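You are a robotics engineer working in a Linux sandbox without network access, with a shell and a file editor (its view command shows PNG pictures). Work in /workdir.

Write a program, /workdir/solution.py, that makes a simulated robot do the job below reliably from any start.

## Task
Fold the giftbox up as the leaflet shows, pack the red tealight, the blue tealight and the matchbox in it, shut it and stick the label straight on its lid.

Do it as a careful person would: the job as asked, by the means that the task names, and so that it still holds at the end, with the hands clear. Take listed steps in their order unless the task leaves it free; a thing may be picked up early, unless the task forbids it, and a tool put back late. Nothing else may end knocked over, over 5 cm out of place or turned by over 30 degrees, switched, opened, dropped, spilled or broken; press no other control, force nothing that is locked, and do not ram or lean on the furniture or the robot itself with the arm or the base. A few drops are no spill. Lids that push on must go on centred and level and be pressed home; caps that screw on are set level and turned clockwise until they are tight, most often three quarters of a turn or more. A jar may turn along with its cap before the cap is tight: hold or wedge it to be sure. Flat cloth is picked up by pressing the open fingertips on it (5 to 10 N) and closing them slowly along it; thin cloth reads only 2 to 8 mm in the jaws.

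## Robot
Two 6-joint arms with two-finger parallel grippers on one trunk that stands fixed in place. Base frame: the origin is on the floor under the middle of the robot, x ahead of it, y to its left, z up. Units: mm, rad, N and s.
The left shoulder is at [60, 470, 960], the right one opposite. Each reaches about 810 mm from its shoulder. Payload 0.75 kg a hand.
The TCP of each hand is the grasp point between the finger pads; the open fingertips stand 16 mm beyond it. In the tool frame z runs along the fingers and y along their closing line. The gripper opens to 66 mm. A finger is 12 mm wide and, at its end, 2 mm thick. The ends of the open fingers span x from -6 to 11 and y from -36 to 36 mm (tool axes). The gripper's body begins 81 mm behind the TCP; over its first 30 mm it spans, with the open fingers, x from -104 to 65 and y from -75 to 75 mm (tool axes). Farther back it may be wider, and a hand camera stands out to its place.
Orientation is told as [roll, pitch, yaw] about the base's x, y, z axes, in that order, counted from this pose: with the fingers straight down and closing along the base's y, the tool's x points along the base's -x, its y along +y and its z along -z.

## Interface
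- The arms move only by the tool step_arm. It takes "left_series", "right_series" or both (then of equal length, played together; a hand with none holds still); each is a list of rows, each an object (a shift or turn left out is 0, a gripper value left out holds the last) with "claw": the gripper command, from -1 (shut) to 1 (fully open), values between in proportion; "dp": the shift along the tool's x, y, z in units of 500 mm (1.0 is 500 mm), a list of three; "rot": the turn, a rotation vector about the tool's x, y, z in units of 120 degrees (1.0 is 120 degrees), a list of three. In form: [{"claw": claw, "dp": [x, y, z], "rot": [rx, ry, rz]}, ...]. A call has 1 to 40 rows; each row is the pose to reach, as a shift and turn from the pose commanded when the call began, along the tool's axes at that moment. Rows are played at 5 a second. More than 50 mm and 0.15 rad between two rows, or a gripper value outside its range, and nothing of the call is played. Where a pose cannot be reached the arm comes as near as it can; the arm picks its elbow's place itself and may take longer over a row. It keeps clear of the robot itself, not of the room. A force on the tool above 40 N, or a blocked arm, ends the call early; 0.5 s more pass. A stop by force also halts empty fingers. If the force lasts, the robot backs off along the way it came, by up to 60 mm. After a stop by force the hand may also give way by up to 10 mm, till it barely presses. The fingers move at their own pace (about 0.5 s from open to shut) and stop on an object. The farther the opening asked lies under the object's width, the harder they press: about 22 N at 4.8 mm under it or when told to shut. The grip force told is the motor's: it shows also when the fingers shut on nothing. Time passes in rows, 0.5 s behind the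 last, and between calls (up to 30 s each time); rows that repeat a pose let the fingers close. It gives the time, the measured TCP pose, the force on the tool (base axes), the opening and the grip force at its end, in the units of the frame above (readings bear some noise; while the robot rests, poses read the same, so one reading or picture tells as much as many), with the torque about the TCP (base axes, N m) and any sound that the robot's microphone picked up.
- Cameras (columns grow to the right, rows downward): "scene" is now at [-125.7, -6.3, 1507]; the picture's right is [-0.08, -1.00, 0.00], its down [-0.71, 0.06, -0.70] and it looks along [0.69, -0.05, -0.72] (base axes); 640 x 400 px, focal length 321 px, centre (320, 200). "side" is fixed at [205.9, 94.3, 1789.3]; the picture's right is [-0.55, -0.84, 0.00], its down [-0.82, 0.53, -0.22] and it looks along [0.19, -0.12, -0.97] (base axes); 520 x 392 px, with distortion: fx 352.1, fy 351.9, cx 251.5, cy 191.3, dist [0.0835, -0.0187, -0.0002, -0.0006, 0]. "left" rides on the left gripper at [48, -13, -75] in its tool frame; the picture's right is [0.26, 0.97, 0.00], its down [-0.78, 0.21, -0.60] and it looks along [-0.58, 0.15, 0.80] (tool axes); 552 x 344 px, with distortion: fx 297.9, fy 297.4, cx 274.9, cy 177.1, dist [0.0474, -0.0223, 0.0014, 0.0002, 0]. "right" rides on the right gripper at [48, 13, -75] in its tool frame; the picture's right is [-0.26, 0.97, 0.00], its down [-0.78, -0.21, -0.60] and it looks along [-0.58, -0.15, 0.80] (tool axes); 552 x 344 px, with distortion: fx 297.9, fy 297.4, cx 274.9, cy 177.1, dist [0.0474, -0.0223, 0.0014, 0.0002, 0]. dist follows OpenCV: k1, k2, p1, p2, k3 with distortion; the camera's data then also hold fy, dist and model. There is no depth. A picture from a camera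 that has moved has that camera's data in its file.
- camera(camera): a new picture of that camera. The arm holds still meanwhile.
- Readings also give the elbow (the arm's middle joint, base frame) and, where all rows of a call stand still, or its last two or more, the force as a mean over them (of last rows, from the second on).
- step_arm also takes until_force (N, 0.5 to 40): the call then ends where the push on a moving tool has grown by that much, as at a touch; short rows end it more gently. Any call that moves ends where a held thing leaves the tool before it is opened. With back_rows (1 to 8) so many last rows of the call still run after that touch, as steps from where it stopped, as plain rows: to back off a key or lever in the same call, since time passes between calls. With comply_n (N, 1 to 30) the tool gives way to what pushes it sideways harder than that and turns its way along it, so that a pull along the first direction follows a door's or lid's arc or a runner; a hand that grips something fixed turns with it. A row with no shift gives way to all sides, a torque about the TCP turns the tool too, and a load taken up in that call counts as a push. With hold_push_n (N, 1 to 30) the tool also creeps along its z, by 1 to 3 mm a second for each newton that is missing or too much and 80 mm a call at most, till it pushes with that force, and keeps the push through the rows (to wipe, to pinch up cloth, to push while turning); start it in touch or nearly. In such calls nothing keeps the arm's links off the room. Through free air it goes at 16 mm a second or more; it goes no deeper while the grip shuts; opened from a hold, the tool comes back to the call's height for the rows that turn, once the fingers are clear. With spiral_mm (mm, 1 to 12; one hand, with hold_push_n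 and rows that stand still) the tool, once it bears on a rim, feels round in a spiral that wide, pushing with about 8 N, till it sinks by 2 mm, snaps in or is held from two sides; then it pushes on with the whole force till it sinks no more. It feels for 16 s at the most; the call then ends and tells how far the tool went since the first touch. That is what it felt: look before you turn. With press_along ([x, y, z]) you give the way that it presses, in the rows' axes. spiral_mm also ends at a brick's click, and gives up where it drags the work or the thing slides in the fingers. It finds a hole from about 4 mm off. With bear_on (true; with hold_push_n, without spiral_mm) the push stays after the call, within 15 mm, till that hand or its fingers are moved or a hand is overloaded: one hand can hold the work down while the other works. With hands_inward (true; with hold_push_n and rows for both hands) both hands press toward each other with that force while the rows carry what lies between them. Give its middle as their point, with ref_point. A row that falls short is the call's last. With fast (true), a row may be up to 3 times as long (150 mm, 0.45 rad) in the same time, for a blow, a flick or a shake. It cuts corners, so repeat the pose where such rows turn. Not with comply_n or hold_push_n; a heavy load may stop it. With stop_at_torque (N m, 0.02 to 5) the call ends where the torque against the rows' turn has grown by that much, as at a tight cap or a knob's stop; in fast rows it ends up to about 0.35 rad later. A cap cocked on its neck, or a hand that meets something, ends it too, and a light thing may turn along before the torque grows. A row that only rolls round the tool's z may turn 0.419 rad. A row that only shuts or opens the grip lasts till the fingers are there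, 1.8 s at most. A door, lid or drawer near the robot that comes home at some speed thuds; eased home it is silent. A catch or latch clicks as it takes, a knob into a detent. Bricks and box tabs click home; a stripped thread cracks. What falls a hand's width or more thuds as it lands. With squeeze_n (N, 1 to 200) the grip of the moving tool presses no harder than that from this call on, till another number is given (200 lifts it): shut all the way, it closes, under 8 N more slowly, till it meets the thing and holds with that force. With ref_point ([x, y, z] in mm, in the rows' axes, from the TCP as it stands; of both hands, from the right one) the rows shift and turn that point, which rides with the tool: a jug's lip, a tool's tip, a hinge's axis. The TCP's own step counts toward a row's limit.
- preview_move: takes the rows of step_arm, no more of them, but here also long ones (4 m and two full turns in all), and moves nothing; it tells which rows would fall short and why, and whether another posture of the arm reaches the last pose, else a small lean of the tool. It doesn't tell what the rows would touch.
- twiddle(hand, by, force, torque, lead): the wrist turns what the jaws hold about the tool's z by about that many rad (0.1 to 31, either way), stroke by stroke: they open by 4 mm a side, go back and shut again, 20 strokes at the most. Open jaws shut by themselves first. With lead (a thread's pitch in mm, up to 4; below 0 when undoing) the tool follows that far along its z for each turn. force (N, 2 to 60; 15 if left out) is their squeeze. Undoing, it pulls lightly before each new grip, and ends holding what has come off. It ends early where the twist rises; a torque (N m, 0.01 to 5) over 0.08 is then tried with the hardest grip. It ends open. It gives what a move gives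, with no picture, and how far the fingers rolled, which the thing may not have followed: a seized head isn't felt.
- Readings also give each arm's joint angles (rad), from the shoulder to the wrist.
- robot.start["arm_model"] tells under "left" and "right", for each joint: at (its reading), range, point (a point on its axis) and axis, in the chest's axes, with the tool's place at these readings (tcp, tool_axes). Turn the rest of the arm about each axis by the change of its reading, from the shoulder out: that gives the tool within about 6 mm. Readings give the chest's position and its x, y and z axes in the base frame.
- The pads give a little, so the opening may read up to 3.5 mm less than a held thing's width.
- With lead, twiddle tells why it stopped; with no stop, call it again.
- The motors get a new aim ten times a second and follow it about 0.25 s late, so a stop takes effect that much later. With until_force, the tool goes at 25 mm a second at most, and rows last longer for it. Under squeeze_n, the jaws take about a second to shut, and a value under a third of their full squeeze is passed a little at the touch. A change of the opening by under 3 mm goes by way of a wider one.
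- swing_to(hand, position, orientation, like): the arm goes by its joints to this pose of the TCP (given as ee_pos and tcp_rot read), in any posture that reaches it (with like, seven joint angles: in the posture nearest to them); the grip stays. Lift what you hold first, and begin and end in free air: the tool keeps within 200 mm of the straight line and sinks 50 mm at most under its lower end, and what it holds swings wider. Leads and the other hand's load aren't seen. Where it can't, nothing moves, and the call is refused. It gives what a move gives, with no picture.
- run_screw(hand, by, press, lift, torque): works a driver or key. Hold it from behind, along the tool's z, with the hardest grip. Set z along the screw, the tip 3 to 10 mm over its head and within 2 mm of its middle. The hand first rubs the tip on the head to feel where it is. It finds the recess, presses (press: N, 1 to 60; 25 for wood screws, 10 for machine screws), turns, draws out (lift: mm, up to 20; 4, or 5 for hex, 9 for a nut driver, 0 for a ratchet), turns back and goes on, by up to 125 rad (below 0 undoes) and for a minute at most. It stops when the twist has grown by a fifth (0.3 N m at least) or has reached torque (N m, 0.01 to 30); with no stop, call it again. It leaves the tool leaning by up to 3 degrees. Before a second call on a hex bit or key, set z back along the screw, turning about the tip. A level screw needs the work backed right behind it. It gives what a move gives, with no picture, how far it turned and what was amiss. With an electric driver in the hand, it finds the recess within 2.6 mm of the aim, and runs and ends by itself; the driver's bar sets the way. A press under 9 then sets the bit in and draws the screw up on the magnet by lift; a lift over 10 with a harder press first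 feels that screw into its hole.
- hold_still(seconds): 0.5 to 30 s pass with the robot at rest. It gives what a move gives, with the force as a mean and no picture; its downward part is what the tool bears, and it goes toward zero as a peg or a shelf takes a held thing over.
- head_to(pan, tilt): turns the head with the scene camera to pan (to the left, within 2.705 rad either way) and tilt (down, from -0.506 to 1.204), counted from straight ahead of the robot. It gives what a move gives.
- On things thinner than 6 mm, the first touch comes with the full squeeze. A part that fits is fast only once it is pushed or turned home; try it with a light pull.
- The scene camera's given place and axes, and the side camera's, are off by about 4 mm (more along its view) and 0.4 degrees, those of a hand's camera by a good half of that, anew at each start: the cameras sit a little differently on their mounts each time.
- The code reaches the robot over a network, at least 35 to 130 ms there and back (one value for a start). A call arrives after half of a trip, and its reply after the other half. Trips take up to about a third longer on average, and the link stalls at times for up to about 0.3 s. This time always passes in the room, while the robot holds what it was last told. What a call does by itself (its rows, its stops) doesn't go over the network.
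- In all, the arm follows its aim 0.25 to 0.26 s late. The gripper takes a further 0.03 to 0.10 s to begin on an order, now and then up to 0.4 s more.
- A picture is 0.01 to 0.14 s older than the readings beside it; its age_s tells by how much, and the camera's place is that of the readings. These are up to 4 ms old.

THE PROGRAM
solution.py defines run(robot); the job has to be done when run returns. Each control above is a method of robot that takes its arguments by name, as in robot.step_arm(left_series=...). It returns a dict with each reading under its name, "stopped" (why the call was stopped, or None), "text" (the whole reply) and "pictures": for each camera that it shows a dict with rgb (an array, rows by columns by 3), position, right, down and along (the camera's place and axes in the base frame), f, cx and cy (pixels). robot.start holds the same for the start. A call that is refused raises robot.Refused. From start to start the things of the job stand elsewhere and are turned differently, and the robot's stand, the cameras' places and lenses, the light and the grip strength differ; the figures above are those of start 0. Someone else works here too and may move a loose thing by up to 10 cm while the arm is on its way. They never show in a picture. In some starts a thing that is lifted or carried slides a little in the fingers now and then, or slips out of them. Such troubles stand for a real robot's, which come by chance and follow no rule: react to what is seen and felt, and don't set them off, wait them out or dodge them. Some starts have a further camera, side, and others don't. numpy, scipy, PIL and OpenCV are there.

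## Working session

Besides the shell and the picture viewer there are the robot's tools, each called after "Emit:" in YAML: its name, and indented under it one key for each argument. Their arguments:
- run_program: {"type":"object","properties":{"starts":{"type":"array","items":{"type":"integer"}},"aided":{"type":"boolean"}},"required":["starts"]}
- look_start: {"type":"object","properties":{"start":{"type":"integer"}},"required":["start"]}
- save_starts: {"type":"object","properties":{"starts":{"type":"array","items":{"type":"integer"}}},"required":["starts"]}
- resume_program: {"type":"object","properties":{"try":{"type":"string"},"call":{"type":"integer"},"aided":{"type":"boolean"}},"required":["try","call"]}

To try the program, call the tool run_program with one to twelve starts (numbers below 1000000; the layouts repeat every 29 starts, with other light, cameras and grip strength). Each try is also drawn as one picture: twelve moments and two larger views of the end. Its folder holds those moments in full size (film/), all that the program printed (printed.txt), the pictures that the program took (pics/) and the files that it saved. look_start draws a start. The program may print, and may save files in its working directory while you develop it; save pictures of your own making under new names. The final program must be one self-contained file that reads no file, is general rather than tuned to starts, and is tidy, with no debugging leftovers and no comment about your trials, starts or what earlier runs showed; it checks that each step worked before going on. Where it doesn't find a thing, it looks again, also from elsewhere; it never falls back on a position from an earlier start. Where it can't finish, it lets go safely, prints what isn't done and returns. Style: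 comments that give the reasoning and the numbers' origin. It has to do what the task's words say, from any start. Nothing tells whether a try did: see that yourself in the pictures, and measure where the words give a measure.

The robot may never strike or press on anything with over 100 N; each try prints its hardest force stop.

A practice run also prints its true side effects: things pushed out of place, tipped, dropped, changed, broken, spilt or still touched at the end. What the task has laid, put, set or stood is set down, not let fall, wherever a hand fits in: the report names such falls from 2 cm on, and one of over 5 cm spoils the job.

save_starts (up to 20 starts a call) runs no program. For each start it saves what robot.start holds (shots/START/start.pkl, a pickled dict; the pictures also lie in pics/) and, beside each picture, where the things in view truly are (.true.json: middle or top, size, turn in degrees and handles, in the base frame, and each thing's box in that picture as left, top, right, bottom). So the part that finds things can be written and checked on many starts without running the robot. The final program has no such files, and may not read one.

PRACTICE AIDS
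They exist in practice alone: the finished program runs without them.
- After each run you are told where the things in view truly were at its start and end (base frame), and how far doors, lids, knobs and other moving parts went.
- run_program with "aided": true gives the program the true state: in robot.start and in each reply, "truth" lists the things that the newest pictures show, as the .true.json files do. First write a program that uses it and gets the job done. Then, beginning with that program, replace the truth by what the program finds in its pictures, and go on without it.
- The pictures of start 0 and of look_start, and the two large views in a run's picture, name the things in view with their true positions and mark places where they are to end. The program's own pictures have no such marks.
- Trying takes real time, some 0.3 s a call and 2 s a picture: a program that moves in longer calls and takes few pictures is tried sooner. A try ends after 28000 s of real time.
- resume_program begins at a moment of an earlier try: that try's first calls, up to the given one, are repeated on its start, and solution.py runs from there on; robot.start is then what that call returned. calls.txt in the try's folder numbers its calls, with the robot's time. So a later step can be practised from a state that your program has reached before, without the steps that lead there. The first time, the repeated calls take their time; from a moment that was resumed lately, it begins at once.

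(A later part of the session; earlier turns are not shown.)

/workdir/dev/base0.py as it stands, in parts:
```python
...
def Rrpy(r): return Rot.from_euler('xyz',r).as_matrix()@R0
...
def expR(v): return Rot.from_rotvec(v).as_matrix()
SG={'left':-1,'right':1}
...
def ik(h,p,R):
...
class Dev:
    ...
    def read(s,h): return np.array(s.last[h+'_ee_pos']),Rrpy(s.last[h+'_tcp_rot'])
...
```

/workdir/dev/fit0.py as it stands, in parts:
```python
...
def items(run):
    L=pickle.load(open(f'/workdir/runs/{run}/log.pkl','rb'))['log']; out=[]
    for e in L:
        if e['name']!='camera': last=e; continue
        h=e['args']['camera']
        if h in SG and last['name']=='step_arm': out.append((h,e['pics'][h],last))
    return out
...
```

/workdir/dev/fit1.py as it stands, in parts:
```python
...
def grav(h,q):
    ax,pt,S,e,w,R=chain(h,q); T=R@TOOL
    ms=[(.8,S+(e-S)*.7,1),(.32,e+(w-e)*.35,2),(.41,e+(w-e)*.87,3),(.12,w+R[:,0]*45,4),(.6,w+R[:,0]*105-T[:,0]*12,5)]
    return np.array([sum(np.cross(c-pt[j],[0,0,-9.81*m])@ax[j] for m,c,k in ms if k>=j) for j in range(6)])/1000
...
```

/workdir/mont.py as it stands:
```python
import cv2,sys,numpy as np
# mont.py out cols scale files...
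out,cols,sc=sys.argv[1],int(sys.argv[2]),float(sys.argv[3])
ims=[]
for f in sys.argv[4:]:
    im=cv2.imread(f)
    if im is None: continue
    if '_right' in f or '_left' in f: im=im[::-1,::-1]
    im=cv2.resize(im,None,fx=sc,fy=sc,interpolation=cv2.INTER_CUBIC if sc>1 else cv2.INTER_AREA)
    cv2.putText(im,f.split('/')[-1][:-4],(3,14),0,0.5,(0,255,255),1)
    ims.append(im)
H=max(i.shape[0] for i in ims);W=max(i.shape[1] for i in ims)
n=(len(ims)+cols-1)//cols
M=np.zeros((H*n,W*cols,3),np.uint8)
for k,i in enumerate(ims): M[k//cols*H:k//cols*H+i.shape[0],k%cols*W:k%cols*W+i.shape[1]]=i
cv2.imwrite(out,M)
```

```bash
cd /workdir/dev; cat > idn.py <<'E'
from cal4 import *
for run in('007_start4','007_start5','007_start6'):
  L=pickle.load(open(f'/workdir/runs/{run}/log.pkl','rb'))['log']
  for h in SG:
    qc=np.array([ik(h,*e['cmd'][h]) for e in L]); qr=np.array([ik(h,np.array(e['r'][h+'_ee_pos']),Rrpy(e['r'][h+'_tcp_rot'])) for e in L]); G=np.array([grav(h,q) for q in qr])
    out=[]
    for j in range(6):
        def sim(x):
            q=qr[0,j];o=[]
            for k in range(1,len(L)):
                c=qc[k,j]+np.radians(x[0]+x[1]*G[k,j]); f=np.radians(abs(x[2]+x[3]*abs(G[k,j])))
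                o.append(np.clip(qr[k-1,j],c-f,c+f)-qr[k,j])
            return np.r_[np.degrees(o),x[1]*.1,x[3]*.3]
        o=least_squares(sim,[0,0,.2,0]); out.append(np.r_[o.x,o.fun.std()])
    print(run,h,' | '.join(' '.join('%.3f'%v for v in o) for o in out))
E
python3 idn.py
```

```text
007_start4 left 0.001 0.000 0.309 0.000 0.117 | -0.738 0.170 0.386 0.048 0.142 | -0.823 0.216 0.485 -0.001 0.242 | -0.041 0.162 0.208 -0.008 0.218 | 0.174 -0.437 0.149 0.303 0.221 | 0.009 -0.073 0.360 0.471 0.222
007_start4 right 0.005 0.000 0.248 0.000 0.092 | -0.703 0.180 0.578 -0.004 0.231 | 0.237 -0.100 -0.126 0.170 0.210 | 0.380 -0.507 0.186 0.350 0.382 | 0.143 -0.308 0.173 -0.296 0.179 | -0.237 -5.047 0.321 -0.533 0.402
007_start5 left -0.035 0.000 0.265 0.000 0.121 | -0.625 0.172 0.177 0.075 0.150 | -0.748 0.153 0.346 0.060 0.250 | -0.481 0.747 0.156 -0.165 0.240 | 0.188 0.102 0.162 -0.102 0.243 | 0.198 2.601 0.314 0.226 0.281
007_start5 right 0.033 -0.000 0.253 0.000 0.137 | -0.749 0.158 0.430 0.028 0.253 | 0.432 -0.087 0.059 0.149 0.226 | 0.542 -1.171 0.081 1.039 0.424 | 0.033 -0.240 0.248 -0.443 0.217 | -0.200 -5.563 0.354 -0.123 0.377
007_start6 left -0.041 0.000 0.331 0.000 0.132 | -0.696 0.174 0.298 0.060 0.130 | -1.221 0.319 0.231 0.093 0.251 | -0.222 0.076 0.214 0.352 0.235 | 0.276 -0.748 0.162 -0.065 0.227 | 0.015 -2.685 0.418 0.353 0.269
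007_start6 right -0.017 -0.000 0.333 0.000 0.116 | -0.877 0.169 0.406 0.030 0.251 | 0.047 0.061 -0.175 0.215 0.218 | 0.674 -1.446 0.242 0.547 0.480 | -0.024 0.013 0.183 -0.220 0.224 | -0.451 -5.038 0.473 0.318 0.450
```

```bash
cd /workdir/dev; cat > idn.py <<'E'
from cal4 import *
for run in('007_start4','007_start5','007_start6'):
  LL=pickle.load(open(f'/workdir/runs/{run}/log.pkl','rb')); L=LL['log']; st=LL['start']
  for h in SG:
    p0,Rr=np.array(st[h+'_ee_pos']),Rrpy(st[h+'_tcp_rot'])
    qr=np.array([ik(h,np.array(e['r'][h+'_ee_pos']),Rrpy(e['r'][h+'_tcp_rot'])) for e in L]); G=np.array([grav(h,q) for q in qr])
    def QC(y):
        Q=expR(y[3:]/300); return np.array([ik(h,p0+y[:3]+Q@(e['cmd'][h][0]-p0),Q@e['cmd'][h][1]) for e in L])
    def sim(z,full=False):
        qc=QC(z[:6]); x=z[6:].reshape(3,6)
        c=qc+np.radians(x[0]*G); f=np.radians(abs(x[1]+x[2]*abs(G)))
        o=np.degrees(np.clip(qr[:-1],(c-f)[1:],(c+f)[1:])-qr[1:])
        if full: return o,qc,c
        return np.r_[o.ravel(),x[0]*.1,x[2]*.3]
    o=least_squares(sim,np.r_[np.zeros(6),0,.1,.1,0,0,0,.3,.6,.4,.2,.2,.3,np.zeros(6)],diff_step=None,jac=lambda z:np.array([(sim(z+e)-sim(z-e))/.002 for e in np.eye(24)*.001]).T)
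    r,qc,c=sim(o.x,True)
    print(run,h,o.x[:6],'\n',np.round(o.x[6:].reshape(3,6),3).tolist(),r.std(0))
    if run=='007_start4' and h=='left':
        for k in range(1,40): print(np.degrees(qc[k]-qc[k-1])[:3],np.degrees(qr[k]-qr[k-1])[:3],np.degrees(c[k]-qr[k])[:3],G[k,1:3])
E
python3 idn.py
```

```text
007_start4 left [-0.13  0.13  7.   -4.   -3.71 -0.1 ] 
 [[0.0, 0.158, 0.132, 0.616, -0.149, -0.17], [0.312, 0.303, 0.757, 0.215, 0.13, 0.362], [0.0, 0.062, -0.073, 0.009, 0.401, 0.462]] [0.12 0.14 0.21 0.2  0.22 0.22]
[ -4.18  13.93 -17.5 ] [ -4.11  13.75 -17.02] [-0.38  0.97 -0.43] [8.45 3.32]
[0.43 0.32 0.06] [-0.07  0.67 -0.73] [0.11 0.62 0.37] [8.5  3.34]
[ 3.23 -0.82  2.48] [ 3.27 -0.35  2.07] [0.07 0.14 0.77] [8.49 3.34]
[-0.02  1.67 -3.72] [ 0.04  0.92 -2.61] [ 0.01  0.9  -0.34] [8.55 3.35]
[-0.11  0.16  0.22] [ 0.01  0.33 -0.44] [-0.11  0.73  0.32] [8.56 3.35]
[ 2.08 -9.59 13.82] [ 1.54 -8.18 13.74] [ 0.42 -0.76  0.4 ] [8.03 3.3 ]
[-0.3  -1.04  1.81] [ 0.   -0.84  1.45] [ 0.12 -0.97  0.77] [7.96 3.29]
[  1.7  -36.39  51.11] [  1.64 -37.2   51.35] [ 0.18 -0.67  0.52] [4.73 3.31]
[-4.48  0.44  4.99] [-3.92 -0.17  5.12] [-0.38 -0.09  0.37] [4.53 3.13]
[-0.36  0.01 -0.77] [-0.47 -0.01 -0.16] [-0.28 -0.07 -0.24] [4.52 3.12]
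[ 2.21  1.71 -4.01] [ 1.78  1.05 -3.71] [ 0.15  0.62 -0.53] [4.68 3.18]
[ 1.19 -3.09  3.86] [ 1.04 -1.93  2.84] [ 0.29 -0.56  0.49] [4.52 3.21]
[ 0.56  0.26 -0.71] [ 0.32 -0.06  0.16] [ 0.54 -0.24 -0.39] [4.5  3.19]
[1.13 0.86 0.18] [ 1.25  0.18 -0.13] [ 0.41  0.44 -0.07] [4.53 3.21]
[ -4.11  30.32 -48.31] [ -4.05  30.3  -47.83] [ 0.34  0.91 -0.54] [7.39 3.28]
[-2.79  0.92  1.5 ] [-2.18  1.22  0.45] [-0.26  0.62  0.5 ] [7.49 3.28]
[-0.72 -1.24  2.8 ] [-0.67 -0.11  2.58] [-0.32 -0.52  0.71] [7.41 3.22]
[ 0.15  0.37 -1.29] [ 0.01  0.05 -0.1 ] [-0.17 -0.2  -0.48] [7.41 3.21]
[0.09 0.41 0.8 ] [-0.02 -0.03 -0.07] [-0.06  0.25  0.38] [7.42 3.22]
[ 3.6  -3.37  4.67] [ 3.19 -2.42  4.56] [ 0.34 -0.74  0.49] [7.19 3.17]
[ 3.61 -0.58  0.36] [ 3.79 -0.52  0.44] [ 0.16 -0.81  0.42] [7.14 3.17]
[-12.25  -0.64  -7.17] [-11.83  -0.92  -6.04] [-0.26 -0.51 -0.68] [7.28 3.38]
[ 2.42 -6.95  9.57] [ 1.94 -6.65  8.11] [ 0.22 -0.88  0.79] [6.8  3.46]
[-7.64 -2.4   7.84] [-7.1  -2.72  8.17] [-0.31 -0.6   0.45] [6.51 3.42]
[-0.54 -1.21  2.17] [-0.57 -0.96  1.86] [-0.28 -0.87  0.76] [6.4  3.39]
[-0.17  0.54 -0.77] [ 0.02 -0.21  0.42] [-0.48 -0.13 -0.43] [6.37 3.38]
[ 1.74 -0.21 -0.82] [ 1.04 -0.01 -0.8 ] [ 0.22 -0.32 -0.45] [6.38 3.39]
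[ 0.77 -0.66 -0.53] [ 0.64 -0.26 -0.65] [ 0.35 -0.72 -0.32] [6.38 3.42]
[  9.1   16.26 -25.99] [  9.03  15.07 -26.11] [ 0.41  0.69 -0.19] [7.76 3.53]
[-0.26 -1.83  2.24] [ 0.02 -0.24  1.45] [ 0.14 -0.9   0.61] [7.75 3.54]
[-1.7   2.96 -4.5 ] [-1.41  1.19 -3.29] [-0.15  0.88 -0.59] [7.88 3.58]
[-0.48  1.08 -2.23] [-0.16  1.26 -2.53] [-0.47  0.72 -0.29] [7.98 3.59]
[ 1.66 -7.03  9.74] [ 0.94 -5.61  8.94] [ 0.24 -0.76  0.52] [7.56 3.59]
[-0.8  -2.54  6.32] [-0.06 -2.77  6.83] [-0.5  -0.59 -0.01] [7.23 3.49]
[-1.24 -1.77 -0.09] [-1.53 -1.6  -0.04] [-0.22 -0.78 -0.06] [7.09 3.48]
[-1.24 13.75 -7.73] [-1.21 12.02 -7.07] [-0.25  1.09 -0.73] [7.93 3.4 ]
[-0.2  -0.66  1.59] [-0.01  0.14  0.09] [-0.44  0.29  0.78] [7.95 3.4 ]
[-0.71 -0.65  1.53] [-0.77  0.05  1.69] [-0.38 -0.41  0.62] [7.9  3.36]
[-0.6   0.39  1.43] [-0.64 -0.07  1.7 ] [-0.34  0.04  0.35] [7.85 3.31]
007_start4 right [ 0.91  1.01  5.68  4.22 -2.84  0.3 ] 
 [[-0.0, 0.107, 0.169, 0.698, 0.454, 1.11], [0.238, 0.505, -0.282, 0.222, 0.173, 0.305], [-0.0, 0.005, 0.225, 0.022, -0.19, -0.281]] [0.08 0.24 0.19 0.29 0.17 0.36]
007_start5 left [ 1.52 -0.52  2.72  0.3  -2.5   0.16] 
 [[-0.0, 0.078, 0.104, 0.645, 0.176, -0.338], [0.262, 0.145, 0.374, 0.152, 0.124, 0.304], [0.0, 0.08, 0.055, -0.062, 0.1, 0.286]] [0.12 0.15 0.23 0.22 0.22 0.27]
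007_start5 right [ 0.92  1.97 10.12  6.14 -3.73 -0.73] 
 [[0.0, 0.19, 0.142, 0.68, 0.226, -1.644], [0.244, 0.325, 0.196, 0.136, 0.236, 0.343], [0.0, 0.049, 0.105, 0.54, -0.326, 0.108]] [0.1  0.25 0.22 0.32 0.2  0.33]
007_start6 left [ 1.85 -1.11  5.44 -3.61 -4.58 -0.25] 
 [[0.0, 0.126, 0.226, 0.624, 0.057, -1.56], [0.325, 0.177, 0.45, 0.222, 0.153, 0.404], [-0.0, 0.08, 0.038, 0.28, 0.041, 0.288]] [0.13 0.13 0.18 0.23 0.21 0.27]
007_start6 right [-0.91 -0.71  9.05  5.64 -2.89 -0.32] 
 [[0.0, 0.176, 0.074, 0.316, 0.529, 1.756], [0.336, 0.458, -0.052, 0.351, 0.138, 0.437], [-0.0, 0.025, 0.175, -0.418, 0.042, 0.744]] [0.1  0.26 0.22 0.34 0.19 0.34]
```

```bash
cd /workdir/dev; cat > p1_kin.py <<'E'
import cv2
import numpy as np
from scipy import ndimage
from scipy.spatial.transform import Rotation

DEG = np.pi / 180
LEFT, RIGHT = "left", "right"
HANDS = (LEFT, RIGHT)


# ---------------------------------------------------------------- rigid motions

def turn(v):
    """Rotation matrix of a rotation vector."""
    return cv2.Rodrigues(np.asarray(v, float))[0]


def turn_of(R):
    """Rotation vector of a rotation matrix."""
    return Rotation.from_matrix(R).as_rotvec()


def rx(a):
    c, s = np.cos(a), np.sin(a)
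    return np.array([[1, 0, 0], [0, c, -s], [0, s, c]])


def ry(a):
    c, s = np.cos(a), np.sin(a)
    return np.array([[c, 0, s], [0, 1, 0], [-s, 0, c]])


def rz(a):
    c, s = np.cos(a), np.sin(a)
    return np.array([[c, -s, 0], [s, c, 0], [0, 0, 1]])


def frame(R=None, p=(0, 0, 0)):
    """4 x 4 pose from axes and origin."""
    T = np.eye(4)
    if R is not None:
        T[:3, :3] = R
    T[:3, 3] = p
    return T


def inverse(T):
    return frame(T[:3, :3].T, -T[:3, :3].T @ T[:3, 3])


def apply(T, points):
    return np.asarray(points, float) @ T[:3, :3].T + T[:3, 3]


def shifted(T, d):
    return frame(T[:3, :3], T[:3, 3] + d)


def unit(v):
    v = np.asarray(v, float)
    return v / np.linalg.norm(v)


# ---------------------------------------------------------------- the arms' geometry
# Link lengths and joint directions are those of robot.start["arm_model"].

DOWN = np.diag([-1.0, 1.0, -1.0])        # tool axes at roll = pitch = yaw = 0
FLANGE = np.array([[0, 0, 1.0], [0, 1, 0], [-1, 0, 0]])
MIRROR = {LEFT: -1, RIGHT: 1}            # the left arm counts joints 1, 4 and 6 the other way
UPPER_ARM = np.array([60.0, 0, 300])
FOREARM, WRIST_TO_TCP = 300.0, 199.7
JOINT_MIN = np.array([-3.05, -1.81, 0.04, -3.05, -1.83, -3.05])
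JOINT_MAX = np.array([3.05, 1.22, 3.10, 3.05, 2.19, 3.05])


def shoulder(hand):
    return np.array([60.0, -470.0 * MIRROR[hand], 960.0])


def links(hand, q):
    """Elbow, wrist, the six joint axes and the tool's axes at the joint angles q."""
    s = MIRROR[hand]
    R = rz(s * q[0]) @ ry(q[1])
    elbow = shoulder(hand) + R @ UPPER_ARM
    R = R @ ry(q[2] - np.pi / 2)
    wrist = elbow + FOREARM * R[:, 0]
    axes = [np.array([0, 0, s]), R[:, 1], R[:, 1], s * R[:, 0]]
    R = R @ rx(s * q[3]) @ ry(q[4])
    axes += [R[:, 1], s * R[:, 0]]
    return elbow, wrist, np.array(axes), R @ rx(s * q[5]) @ FLANGE


def forward(hand, q):
    _, wrist, _, R = links(hand, q)
    return frame(R, wrist + WRIST_TO_TCP * R[:, 2])


def joints_for(hand, T):
    """Joint angles (elbow up, wrist bent down) for a tool pose; stretched out if it is too far."""
    s = MIRROR[hand]
    w = T[:3, 3] - WRIST_TO_TCP * T[:3, 2] - shoulder(hand)
    heading, r = np.arctan2(w[1], w[0]), np.hypot(w[0], w[1])
    d, upper = np.hypot(r, w[2]), np.linalg.norm(UPPER_ARM)
    rise = np.arctan2(w[2], r) + np.arccos(min(1, (upper ** 2 + d ** 2 - FOREARM ** 2) / (2 * upper * d)))
    q2 = np.pi / 2 - rise - np.arctan2(UPPER_ARM[0], UPPER_ARM[2])
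    slope = np.arctan2(w[2] - upper * np.sin(rise), r - upper * np.cos(rise))
    M = (rz(heading) @ ry(-slope)).T @ T[:3, :3] @ FLANGE.T
    return np.array([s * heading, q2, np.pi / 2 - slope - q2, s * np.arctan2(M[1, 0], -M[2, 0]),
                     np.arccos(np.clip(M[0, 0], -1, 1)), s * np.arctan2(M[0, 1], M[0, 2])])


def gravity_torque(hand, q):
    """Torque (N m) of the arm's own weight at each joint, from rough link masses (kg)."""
    elbow, wrist, axes, R = links(hand, q)
    base = shoulder(hand)
    masses = np.array([0.8, 0.32, 0.41, 0.12, 0.6])
    centres = np.array([base + 0.7 * (elbow - base), elbow + 0.35 * (wrist - elbow),
                        elbow + 0.87 * (wrist - elbow), wrist + 45 * R[:, 2],
                        wrist + 105 * R[:, 2] - 12 * R[:, 0]])
    torque = np.zeros(6)
    for j, pivot in ((1, base), (2, elbow), (3, wrist), (4, wrist), (5, wrist)):
        lever = masses[j - 1:] @ (centres[j - 1:] - pivot)
        torque[j] = 9.81e-3 * (lever[0] * axes[j, 1] - lever[1] * axes[j, 0])
    return torque
E
cat > p2_arm.py <<'E'


# ---------------------------------------------------------------- true poses and motion

TIP = np.array([4.5, 0.0, 16.0])         # middle of the shut fingertips' end, in tool axes


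class Arm:
    """One arm: where it truly is, and what to command so that it truly gets somewhere.

    `error` says how the real arm differs from its readings: six joint zeros (rad), the shift
    (mm) and tilt (rad) of its foot, and how far joints 2 to 5 yield to gravity (rad per N m).
    The motors lag their command by a sag under gravity and by a band of friction against the
    way they last moved; both are added to the command, and trimmed from what is read.
    """

    SAG = np.array([0, 0.15, 0.14, 0.6, 0.2, 0]) * DEG          # per N m
    BAND = np.array([0.29, 0.72, 0.52, 0.21, 0.16, 0.36]) * DEG
    REVERSAL = 0.08 * DEG                # travel over which the friction is taken to turn round

    def __init__(self, hand):
        self.hand = hand
        self.error = np.zeros(15)
        self.band = self.BAND.copy()
        self.trim = np.zeros(6)
        self.drag = np.zeros(6)          # -1 to 1: which way each joint was last driven
        self.q = self.read = self.command = self.goal = None
        self.opening, self.claw = 66.0, 1.0
        self.force = np.zeros(3)

    def take(self, reply):
        axes = Rotation.from_euler("xyz", reply[self.hand + "_tcp_rot"]).as_matrix() @ DOWN
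        self.read = frame(axes, reply[self.hand + "_ee_pos"])
        self.q = joints_for(self.hand, self.read)
        self.opening = reply[self.hand + "_opening"]
        self.force = np.array(reply.get(self.hand + "_mean force", reply[self.hand + "_contact_force"]))

    def foot(self, error):
        R, base = turn([error[9], error[10], 0]), shoulder(self.hand)
        return frame(R, base - R @ base + error[6:9])

    def bend(self, q, error):
        return error[:6] + np.r_[0, error[11:15], 0] * gravity_torque(self.hand, q)

    def pose_at(self, q, error=None):
        error = self.error if error is None else error
        return self.foot(error) @ forward(self.hand, q + self.bend(q, error))

    @property
    def pose(self):
        return self.pose_at(self.q)

    def reading_for(self, T):
        """The joint readings at which the tool truly has the pose T."""
        q = joints_for(self.hand, inverse(self.foot(self.error)) @ T)
        return q - self.bend(q - self.error[:6], self.error)

    def command_for(self, q):
        return forward(self.hand, q - self.SAG * gravity_torque(self.hand, q) + self.trim + self.band * self.drag)

    def rows(self, poses):
        """Rows of step_arm that take the tool through the true poses, and the commands in them."""
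        back, rows, commands, before = inverse(self.command), [], [], self.q
        for T, claw in poses:
            q = self.reading_for(T)
            self.drag = np.clip(self.drag + (q - before) / self.REVERSAL, -1, 1)
            before = q
            commands.append(self.command_for(q))
            step = back @ commands[-1]
            rows.append({"dp": (step[:3, 3] / 500).tolist(), "claw": float(claw),
                         "rot": (turn_of(step[:3, :3]) / (120 * DEG)).tolist()})
        return rows, commands

    def learn(self, moved):
        """After a move through free air, put part of what is left over into trim and band."""
        miss = np.clip(self.reading_for(self.goal) - self.q, -0.6 * DEG, 0.6 * DEG)
        sure = (np.abs(moved) > 0.3 * DEG) & (np.abs(self.drag) > 0.99) & (moved * self.drag > 0)
        self.trim += 0.3 * miss * sure
        self.band = np.clip(self.band + 0.1 * miss * self.drag * sure, 0.5 * self.BAND, 1.5 * self.BAND)
E
cat > p3_rig.py <<'E'


def between(A, B, speed, point):
    """Poses from A (left out) to B, one a row, that carry the tool's `point` along a line."""
    a, b = apply(A, point), apply(B, point)
    w = turn_of(A[:3, :3].T @ B[:3, :3])
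    # A row lasts 0.2 s; a turn counts like the way of a point 200 mm from the tip (the wrist).
    n = max(1, int(np.ceil(max(np.linalg.norm(b - a), 200 * np.linalg.norm(w)) / min(0.2 * speed, 36) - 1e-6)),
            int(np.ceil(np.linalg.norm(w) / 0.12)))
    axes = [A[:3, :3] @ turn(w * k / n) for k in range(1, n + 1)]
    return [frame(R, a + (b - a) * (k + 1) / n - R @ point) for k, R in enumerate(axes)]


class Rig:
    """The robot, moved by true tool poses."""

    def __init__(self, robot):
        self.robot = robot
        self.arms = {hand: Arm(hand) for hand in HANDS}
        self.heard = ""
        self.take(robot.start)
        for arm in self.arms.values():
            arm.command, arm.goal = arm.read, arm.pose

    def take(self, reply):
        self.reply = reply
        self.heard += reply["text"]
        for arm in self.arms.values():
            arm.take(reply)

    def call(self, name, **arguments):
        reply = getattr(self.robot, name)(**arguments)
        if "left_ee_pos" in reply:
            self.take(reply)
        return reply

    def swing(self, hand, T):
        """Go by the joints to T. Afterwards the commanded pose is known exactly."""
        arm = self.arms[hand]
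        q = arm.reading_for(T)
        arm.drag = np.sign(q - arm.q)
        command = arm.command_for(q)
        self.call("swing_to", hand=hand, position=command[:3, 3].tolist(), like=np.insert(q, 2, 0).tolist(),
                  orientation=Rotation.from_matrix(command[:3, :3] @ DOWN).as_euler("xyz").tolist())
        arm.command, arm.goal = command, T

    def play(self, paths, free=False, **options):
        """Play lists of (pose, claw) for one hand or both. Returns why it stopped early, or None."""
        length = max(len(path) for path in paths.values())
        paths = {hand: path + [path[-1]] * (length - len(path)) for hand, path in paths.items()}
        size = int(np.ceil(length / np.ceil(length / 40)))
        for first in range(0, length, size):
            series, commands, before = {}, {}, {}
            for hand, path in paths.items():
                series[hand + "_series"], commands[hand] = self.arms[hand].rows(path[first:first + size])
                before[hand] = self.arms[hand].q
            stopped = self.call("step_arm", **series, **options)["stopped"]
            for hand, path in paths.items():
                arm = self.arms[hand]
                arm.goal, arm.claw = path[first:first + size][-1]
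                arm.command = commands[hand][-1]
                if stopped:
                    arm.command, arm.goal, arm.drag = arm.read, arm.pose, np.zeros(6)
                elif free:
                    arm.learn(arm.q - before[hand])
            if stopped:
                return stopped
        return None

    def path(self, hand, keys, speed, point=TIP):
        """Rows through key poses; a key may be (pose, claw), and the grip changes evenly on the way."""
        arm, rows = self.arms[hand], []
        T, claw = arm.goal, arm.claw
        for key in keys:
            B, to = key if isinstance(key, tuple) else (key, claw)
            poses = between(T, B, speed, point)
            rows += [(P, claw + (to - claw) * (k + 1) / len(poses)) for k, P in enumerate(poses)]
            T, claw = B, to
        return rows

    def move(self, keys, speed=150, free=False, **options):
        """keys: for each hand that moves, its key poses. Both hands pass their n-th keys together."""
        paths = {hand: [] for hand in keys}
        state = {hand: (self.arms[hand].goal, self.arms[hand].claw) for hand in keys}
        for n in range(max(len(k) for k in keys.values())):
            legs = {}
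            for hand, its in keys.items():
                key = its[min(n, len(its) - 1)]
                legs[hand] = key if isinstance(key, tuple) else (key, state[hand][1])
            count = max(len(between(state[hand][0], legs[hand][0], speed, TIP)) for hand in keys)
            for hand, (B, to) in legs.items():
                A, claw = state[hand]
                a, b, w = apply(A, TIP), apply(B, TIP), turn_of(A[:3, :3].T @ B[:3, :3])
                for t in np.arange(1, count + 1) / count:
                    R = A[:3, :3] @ turn(w * t)
                    paths[hand].append((frame(R, a + (b - a) * t - R @ TIP), claw + (to - claw) * t))
            state = legs
        return self.play(paths, free, **options)

    def miss(self, hand):
        arm = self.arms[hand]
        return apply(arm.goal, TIP) - apply(arm.pose, TIP)

    def settle(self, hands, within=1.0, tries=3):
        """In free air: nudge until the fingertips are within so many mm of their goal."""
        for _ in range(tries):
            late = [hand for hand in hands if np.linalg.norm(self.miss(hand)) > within]
            if not late:
                return
            for hand in late:
                arm = self.arms[hand]
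                gap = arm.reading_for(arm.goal) - arm.q
                # A joint that stuck although it was driven that way needs a little more.
                arm.trim += 0.6 * np.clip(gap, -0.5 * DEG, 0.5 * DEG) * (gap * arm.drag > 0)
                arm.drag = np.zeros(6)
            self.play({hand: [(self.arms[hand].goal, self.arms[hand].claw)] * 2 for hand in late})
E
cat > devlib.py <<'E'


import pickle, time
np.set_printoptions(linewidth=200,suppress=True,precision=1)
SHORT={'giftbox ':'','right ':'R','left ':'L',' wall':'','outer':'out','inner':'in','front':'f','back':'b',' ear':'ear','lid wing':'wing',' flap':''}
def short(n):
    for a,b in SHORT.items(): n=n.replace(a,b)
    return n
def tstate(r):
    o=[]
    for t in r.get('truth',[]):
        if t['name']=='giftbox': o.append('box %s %.0f t%s'%(np.array(t['centre']).astype(int),t['yaw'],t['tilt']))
        elif 'now' in t and abs(t['now'])>0.6: o.append('%s %.0f'%(short(t['name']),t['now']))
    return ', '.join(o)
class DevRig(Rig):
    def __init__(s,robot): s.log=[]; s.n=0; super().__init__(robot)
    def call(s,name,**k):
        r=super().call(name,**k); s.n+=1
        s.log.append(dict(name=name,args=k,n=s.n,r={a:b for a,b in r.items() if a!='pictures'},pics=r.get('pictures'),pose={h:a.pose for h,a in s.arms.items()}))
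        if r['stopped']: print('   STOP',s.n,r['stopped'][:110])
        for l in r['text'].split('\n'):
            if l.split(':')[0].replace('left_','').replace('right_','') not in('time_s','ee_pos','tcp_rot','contact_force','torque','opening','grasp_force','joint angles','elbow','chest position','chest axes','head pan, tilt','mean force','taken','stops so far') and 'joints allow' not in l and not l.startswith('stopped'): print('   TEXT',s.n,l[:160])
        return r
    def pic(s,*cams):
        for c in cams: r=s.call('camera',camera=c)
        return r
    def show(s,tag,B=None,hands=HANDS):
        o='%d %s t%.0f '%(s.n,tag,s.reply['time_s'])
        for h in hands:
            a=s.arms[h]; p=apply(a.pose,TIP); m=-s.miss(h); F=a.force
            if B is not None: p=apply(inverse(B),p); m=B[:3,:3].T@m; F=B[:3,:3].T@F
            o+='%s%s e%s F%s o%.0f '%(h[0],p,m,np.round(F).astype(int),a.opening)
        print(o,'|',tstate(s.log[-1]['r'] if s.log else s.reply))
    def save(s,name='state'):
        pickle.dump(dict(arms={h:dict(a.__dict__) for h,a in s.arms.items()},n=s.n),open('%s_%d.pkl'%(name,s.n),'wb'))
    def load(s,path):
        d=pickle.load(open(path,'rb')); s.n=d['n']
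        for h,a in s.arms.items(): a.__dict__.update(d['arms'][h])
    def dump(s): pickle.dump(dict(log=s.log,start=s.robot.start),open('log.pkl','wb'))
def load_cal4(rig):
    C=pickle.load(open('/workdir/dev/cal4.pkl','rb'))
    for h,a in rig.arms.items():
        x=C[h]['x']; a.error=np.r_[x[:6]/200,x[12:15],x[15:17]/500,-x[19:23]/200*GS]; a.goal=a.pose
GS=-1
def aim(p,along,xdir,point=TIP):
    z=unit(along); x=unit(np.asarray(xdir,float)-z*np.dot(z,xdir)); R=np.column_stack([x,np.cross(z,x),z])
    return frame(R,np.asarray(p,float)-R@point)
E
cat > t.py <<'E'
exec(open('p1_kin.py').read())
import cal4
q=np.array([.8,.5,1.2,.3,1.1,.4])
print(gravity_torque('left',q),cal4.grav('left',q),joints_for('left',forward('left',q)))
E
python3 t.py
```

```text
[ 0.    7.63  3.76 -0.14  0.27  0.03] [ 0.    7.63  3.76 -0.14  0.27  0.03] [0.8 0.5 1.2 0.3 1.1 0.4]
```

```bash
cd /workdir/dev; cat > mk.sh <<'E'
#!/bin/bash
cd /workdir/dev; cat p[0-9]*_*.py devlib.py $1 > ../solution.py; python3 -m py_compile ../solution.py
E
chmod +x mk.sh; cat > e4.py <<'E'
def run(robot):
    g=DevRig(robot); load_cal4(g); B=frame(rz(-90*DEG),(339,-50,748))
    def P(x,y,z,tx=0,ty=0,xd=(0,-1,0),point=TIP): return B@aim((x,y,z),(np.tan(tx*DEG),np.tan(ty*DEG),-1),xd,point)
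    g.swing(LEFT,P(-30,0,100,20)); g.swing(RIGHT,P(228,0,100,-45))
    g.move({LEFT:[(P(-30,0,15,20),-1)],RIGHT:[(P(228,0,12,-45),-1)]},free=True); g.show('above',B)
    g.settle(HANDS); g.show('settled',B)
    g.move({LEFT:[P(-30,0,-1,20)],RIGHT:[P(228,0,-1.5,-45)]},speed=30); g.show('down',B); g.pic('right','left'); g.save()
    for x in(220,214,210,205,200):
        g.move({RIGHT:[P(x,0,-1.5,-45)]},speed=20); g.show('slide',B)
    g.pic('right','left'); g.save()
    for a in range(10,151,20):
        g.move({RIGHT:[P(116+42*np.cos(b*DEG)+42*max(0,1-b/60),0,42*np.sin(b*DEG)+1,-45+b/4) for b in(a-10,a)]},speed=40); g.show('arc %d'%a,B)
        if a in(50,110,150): g.pic('left')
    g.move({RIGHT:[P(130,0,60,0),P(200,0,110,0)]},speed=60); g.pic('left'); g.show('off',B)
    g.call('hold_still',seconds=5); g.show('wait',B); g.pic('scene')
    g.dump()
E
./mk.sh e4.py
```

```text
(no output)
```

Emit:
run_program:
  starts: [4]
  aided: true

```text
start 4: the program ran to its end; ended at 37 s after 30 calls; force stops 5, the hardest at 54 N; side effects: giftbox is still touched; picture: runs/008_start4/film.png
truly, at the start (base frame, mm): giftbox middle [339.0, -50.0, 749.0], turned -90.0 degrees; red tealight middle [524.0, 319.0, 759.0], turned 113.0 degrees; giftbox inside top [343.0, -50.0, 750.0], turned -90.0 degrees; blue tealight middle [434.0, 207.0, 759.0], turned -144.0 degrees; matchbox middle [553.0, 144.0, 756.0], turned -83.0 degrees; label middle [393.0, -355.0, 823.0], turned -90.0 degrees; giftbox right outer wall middle [339.0, -189.0, 749.0], turned to 0.0 degrees (shut 90.0, open 0.0); giftbox right front ear middle [271.0, -183.0, 749.0], turned to -0.0 degrees (shut 90.0, open 0.0); giftbox right wall top middle [339.0, -215.0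, 749.0], turned to -0.0 degrees (shut 90.0, open 0.0); giftbox right back ear middle [407.0, -183.0, 749.0], turned to 0.0 degrees (shut 90.0, open 0.0); giftbox right inner wall middle [339.0, -240.0, 749.0], turned to -0.0 degrees (shut 90.0, open 0.0); giftbox front wall middle [270.0, -50.0, 749.0], turned to 0.0 degrees (shut 90.0, open 0.0); giftbox left inner wall middle [339.0, 140.0, 749.0], turned to -0.0 degrees (shut 90.0, open 0.0); giftbox left wall top middle [339.0, 115.0, 749.0], turned to -0.0 degrees (shut 90.0, open 0.0); giftbox left outer wall middle [339.0, 89.0, 749.0], turned to 0.0 degrees (shut 90.0, open 0.0); giftbox left front ear middle [271.0, 83.0, 749.0], turned to -0.0 degrees (shut 90.0, open 0.0)
truly, at the end (base frame, mm): giftbox middle [339.0, -50.0, 749.0], turned -90.0 degrees; red tealight middle [524.0, 319.0, 759.0], turned 113.0 degrees; giftbox inside top [343.0, -50.0, 750.0], turned -90.0 degrees; blue tealight middle [434.0, 207.0, 759.0], turned -144.0 degrees; matchbox middle [553.0, 144.0, 756.0], turned -83.0 degrees; label middle [395.0, -354.0, 823.0], turned -90.0 degrees; green project board middle [404.0, -50.0, 744.0], turned -90.0 degrees; giftbox back wall middle [409.0, -50.0, 749.0], turned to 0.0 degrees (shut 90.0, open 0.0); giftbox front wall middle [270.0, -50.0, 749.0], turned to 0.0 degrees (shut 90.0, open 0.0); giftbox left outer wall middle [339.0, 90.0, 749.0], turned to 0.0 degrees (shut 90.0, open 0.0); giftbox left back ear middle [407.0, 83.0, 749.0], turned to 0.0 degrees (shut 90.0, open 0.0); giftbox left front ear middle [272.0, 83.0, 749.0], turned to 0.0 degrees (shut 90.0, open 0.0); giftbox right inner wall middle [339.0, -240.0, 749.0], turned to 0.0 degrees (shut 90.0, open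 0.0); giftbox left wall top middle [339.0, 115.0, 749.0], turned to -0.0 degrees (shut 90.0, open 0.0); giftbox right wall top middle [339.0, -215.0, 749.0], turned to -0.0 degrees (shut 90.0, open 0.0); giftbox lid middle [477.0, -50.0, 749.0], turned to -0.0 degrees (shut 90.0, open 0.0)
truly, parts that move: giftbox right outer wall turns from 90 (shut) to 0 (open) degrees: 0 at the start, 0 to 0 on the way, 0 at the end; giftbox right front ear turns from 90 (shut) to 0 (open) degrees: -0 at the start, -0 to -0 on the way, 0 at the end; giftbox right wall top turns from 90 (shut) to 0 (open) degrees: -0 at the start, -0 to -0 on the way, -0 at the end; giftbox right back ear turns from 90 (shut) to 0 (open) degrees: 0 at the start, 0 to 0 on the way, 0 at the end; giftbox right inner wall turns from 90 (shut) to 0 (open) degrees: -0 at the start, -0 to -0 on the way, 0 at the end; giftbox front wall turns from 90 (shut) to 0 (open) degrees: 0 at the start, 0 to 0 on the way, 0 at the end; giftbox left inner wall turns from 90 (shut) to 0 (open) degrees: -0 at the start, -0 to -0 on the way, -0 at the end; giftbox left wall top turns from 90 (shut) to 0 (open) degrees: -0 at the start, -0 to -0 on the way, -0 at the end
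l[-30.8  -1.4   2.3] e[0.  0.1 0.1] F[-1  0  0] o0 r[225.8   6.9   7.6] e[11.8  6.9  9.1] F[ 18 -33  33] o0  | box [339 -50 749] -90 t0
   STOP 11 stopped in row 1 (right hand): the force on the tool passed its limit at 54 N (the readings are from after the
11 slide t12 l[-30.8  -1.5   2.4] e[ 0.  -0.   0.2] F[-1  0  1] o0 r[224.5   6.4   8.5] e[0. 0. 0.] F[ 2 -5  3] o0  | box [339 -50 749] -90 t0
   STOP 12 stopped in row 6 (right hand): the force on the tool passed its limit at 48 N (the readings are from after the
12 slide t14 l[-30.8  -1.6   2.4] e[ 0.  -0.1  0.2] F[1 2 1] o0 r[223.4   7.4   8.3] e[0. 0. 0.] F[ 0 -5  1] o0  | box [339 -50 749] -90 t0
   STOP 13 stopped in row 6 (right hand): the force on the tool passed its limit at 47 N (the readings are from after the
13 slide t15 l[-30.8  -1.6   2.4] e[ 0.  -0.1  0.2] F[1 0 1] o0 r[221.6   8.7   8.6] e[0. 0. 0.] F[ 1 -6  3] o0  | box [339 -50 749] -90 t0
   STOP 16 stopped in row 5 (right hand): the force on the tool passed its limit at 48 N (the readings are from after the
16 arc 10 t17 l[-30.8  -1.7   2.4] e[ 0.  -0.2  0.2] F[2 1 0] o0 r[220.9   8.5   8.9] e[0. 0. 0.] F[ 1 -5  2] o0  | box [339 -50 749] -90 t0
17 arc 30 t19 l[-30.7  -1.7   2.5] e[ 0.1 -0.2  0.3] F[1 0 0] o0 r[171.6   5.5  26.7] e[-1.8  5.5  4.7] F[ 1 -1 -5] o0  | box [339 -50 749] -90 t0
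18 arc 50 t21 l[-30.7  -1.7   2.5] e[ 0.1 -0.2  0.3] F[1 0 0] o0 r[148.3   5.8  38.6] e[-1.7  5.8  5.4] F[ 0  0 -3] o0  | box [339 -50 749] -90 t0
20 arc 70 t22 l[-30.7  -1.7   2.5] e[ 0.1 -0.2  0.3] F[1 1 0] o0 r[129.    5.1  46. ] e[-1.3  5.1  5.5] F[ 0  0 -2] o0  | box [339 -50 749] -90 t0
21 arc 90 t24 l[-30.7  -1.7   2.5] e[ 0.1 -0.2  0.3] F[2 1 1] o0 r[115.1   3.4  46.1] e[-0.9  3.4  3.1] F[ 2 -3  2] o0  | box [339 -50 749] -90 t0
22 arc 110 t25 l[-30.7  -1.7   2.5] e[ 0.1 -0.2  0.3] F[1 0 0] o0 r[101.    3.4  43.4] e[-0.6  3.4  2.9] F[ 3 -2  1] o0  | box [339 -50 749] -90 t0
24 arc 130 t26 l[-30.7  -1.7   2.5] e[ 0.1 -0.2  0.3] F[1 0 0] o0 r[88.   3.4 36.7] e[-1.   3.4  3.5] F[ 4 -2  1] o0  | box [339 -50 749] -90 t0
25 arc 150 t28 l[-30.7  -1.7   2.5] e[ 0.1 -0.2  0.3] F[1 1 1] o0 r[78.8  3.3 26.1] e[-0.9  3.3  4.1] F[ 3 -2  1] o0  | box [339 -50 749] -90 t0
28 off t31 l[-30.8  -1.8   2.5] e[ 0.  -0.3  0.3] F[ 1 -2  0] o0 r[200.7   3.1 113.2] e[0.7 3.1 3.2] F[-3  3 -1] o0  | box [339 -50 749] -90 t0
29 wait t37 l[-30.8  -1.8   2.6] e[ 0.  -0.3  0.4] F[1 0 0] o0 r[201.4   2.4 113.4] e[1.4 2.4 3.4] F[-3  3 -1] o0  | box [339 -50 749] -90 t0
```

```bash
cd /workdir/runs/008_start4; head -8 printed.txt | cut -c1-190; cd pics;  python3 /workdir/mont.py /workdir/pics/a.png 3 1.0 $(ls *.png | sort | tail -n +5| head -3) ../film/03*.png ../film/04*.png
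```

```text
3 above t5 l[-30.7  -1.   14.1] e[-0.7 -1.  -0.9] F[0 0 1] o0 r[228.7   0.7  10.7] e[ 0.7  0.7 -1.3] F[ 1 -3  3] o0  | box [339 -50 749] -90 t0
5 settled t7 l[-29.5   0.5  15.5] e[0.5 0.5 0.5] F[ 4  3 -1] o0 r[228.5  -0.8  12. ] e[ 0.5 -0.8  0. ] F[ 0  3 -2] o0  | box [339 -50 749] -90 t0
   STOP 6 stopped in row 3 (right hand): the force on the tool passed its limit at 41 N (the readings are from after the
6 down t8 l[-30.8  -1.5   2.2] e[0. 0. 0.] F[0 0 4] o0 r[229.7   2.    7.6] e[0. 0. 0.] F[ 1 -2  4] o0  | box [339 -50 749] -90 t0
9 slide t10 l[-30.8  -1.4   2.4] e[0.  0.1 0.2] F[0 0 0] o0 r[227.5   4.9   7.3] e[7.5 4.9 8.8] F[ 14 -26  27] o0  | box [339 -50 749] -90 t0
10 slide t11 l[-30.8  -1.4   2.3] e[0.  0.1 0.1] F[-1  0  0] o0 r[225.8   6.9   7.6] e[11.8  6.9  9.1] F[ 18 -33  33] o0  | box [339 -50 749] -90 t0
   STOP 11 stopped in row 1 (right hand): the force on the tool passed its limit at 54 N (the readings are from after the
11 slide t12 l[-30.8  -1.5   2.4] e[ 0.  -0.   0.2] F[-1  0  1] o0 r[224.5   6.4   8.5] e[0. 0. 0.] F[ 2 -5  3] o0  | box [339 -50 749] -90 t0
```

View /workdir/pics/a.png

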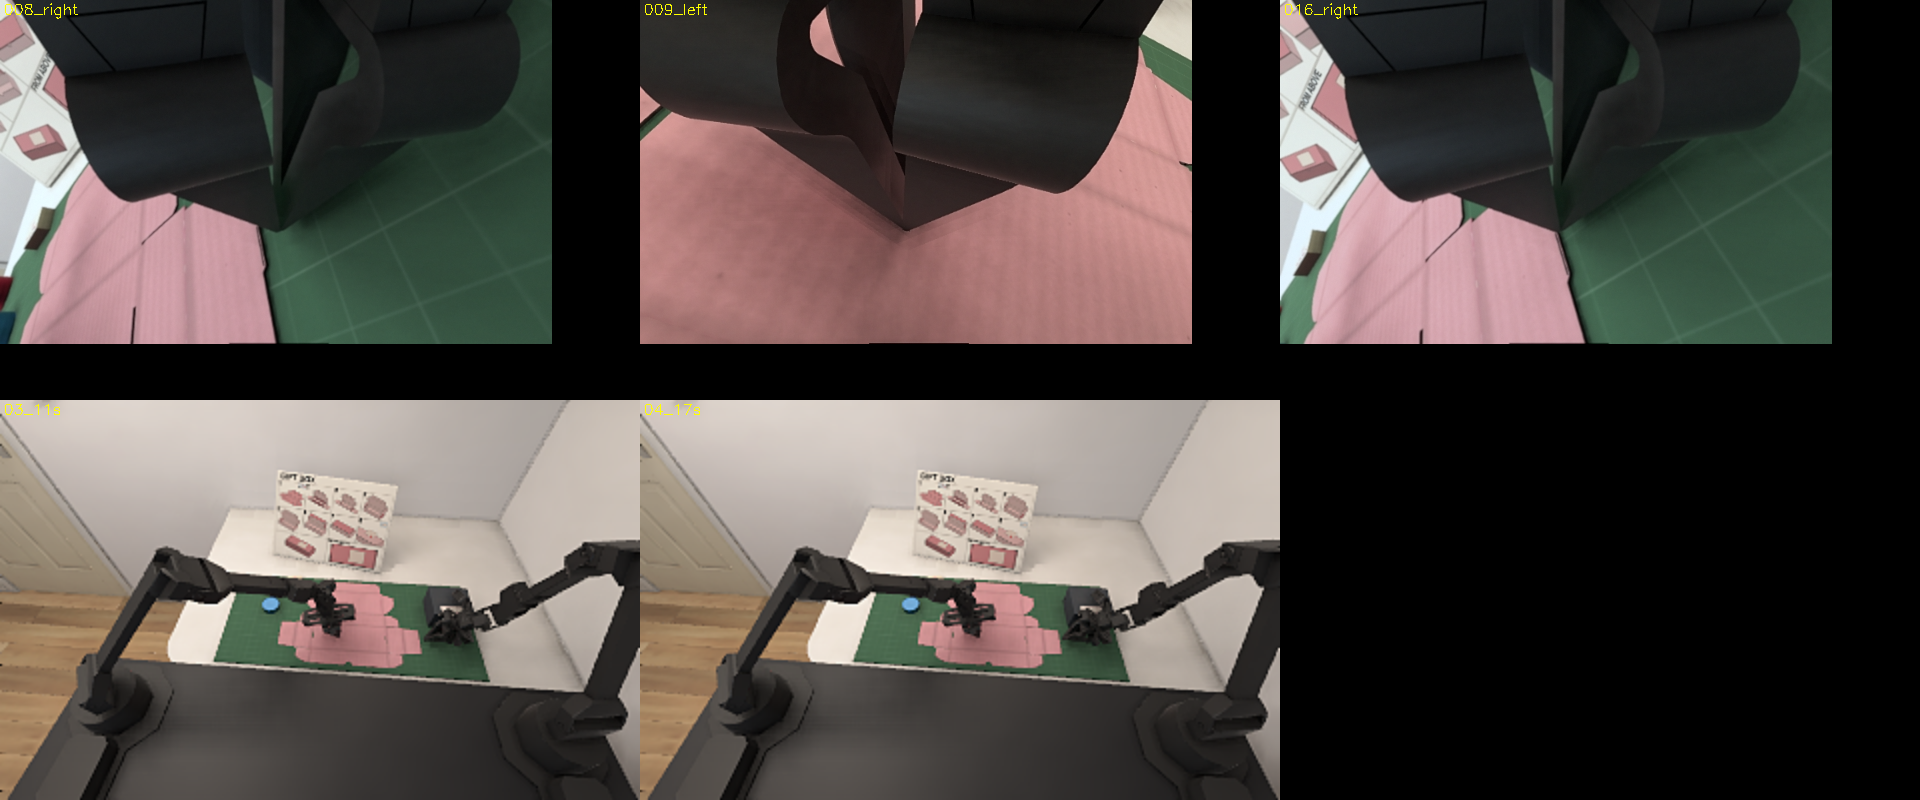

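```bash
cd /workdir/dev; cat > e4.py <<'E'
def run(robot):
    g=DevRig(robot); load_cal4(g); B=frame(rz(-90*DEG),(339,-50,748))
    def P(x,y,z,tx=0,ty=0,xd=(0,-1,0),point=TIP): return B@aim((x,y,z),(np.tan(tx*DEG),np.tan(ty*DEG),-1),xd,point)
    g.swing(RIGHT,P(30,0,100,-10)); g.swing(LEFT,P(-228,0,100,45))
    g.move({RIGHT:[(P(30,0,15,-10),-1)],LEFT:[(P(-228,0,12,45),-1)]},free=True); g.show('above',B)
    g.settle(HANDS); g.show('settled',B)
    g.move({RIGHT:[P(30,0,0,-10)],LEFT:[P(-228,0,-1.,45)]},speed=30); g.show('down',B); g.save()
    for x in(220,214,210,205):
        g.move({LEFT:[P(-x,0,-1.,45)]},speed=20); g.show('slide',B)
    g.pic('left'); g.save()
    for a in range(10,151,20):
        g.move({LEFT:[P(-(116+42*np.cos(b*DEG)+42*max(0,1-b/60)),0,42*np.sin(b*DEG)+1,45-b/4) for b in(a-10,a)]},speed=40); g.show('arc %d'%a,B)
        if a in(50,110,150): g.pic('scene')
    g.move({LEFT:[P(-130,0,60,0),P(-200,0,110,0)]},speed=60); g.pic('scene'); g.show('off',B)
    g.call('hold_still',seconds=5); g.show('wait',B)
    g.dump()
E
./mk.sh e4.py
```

```text
(no output)
```

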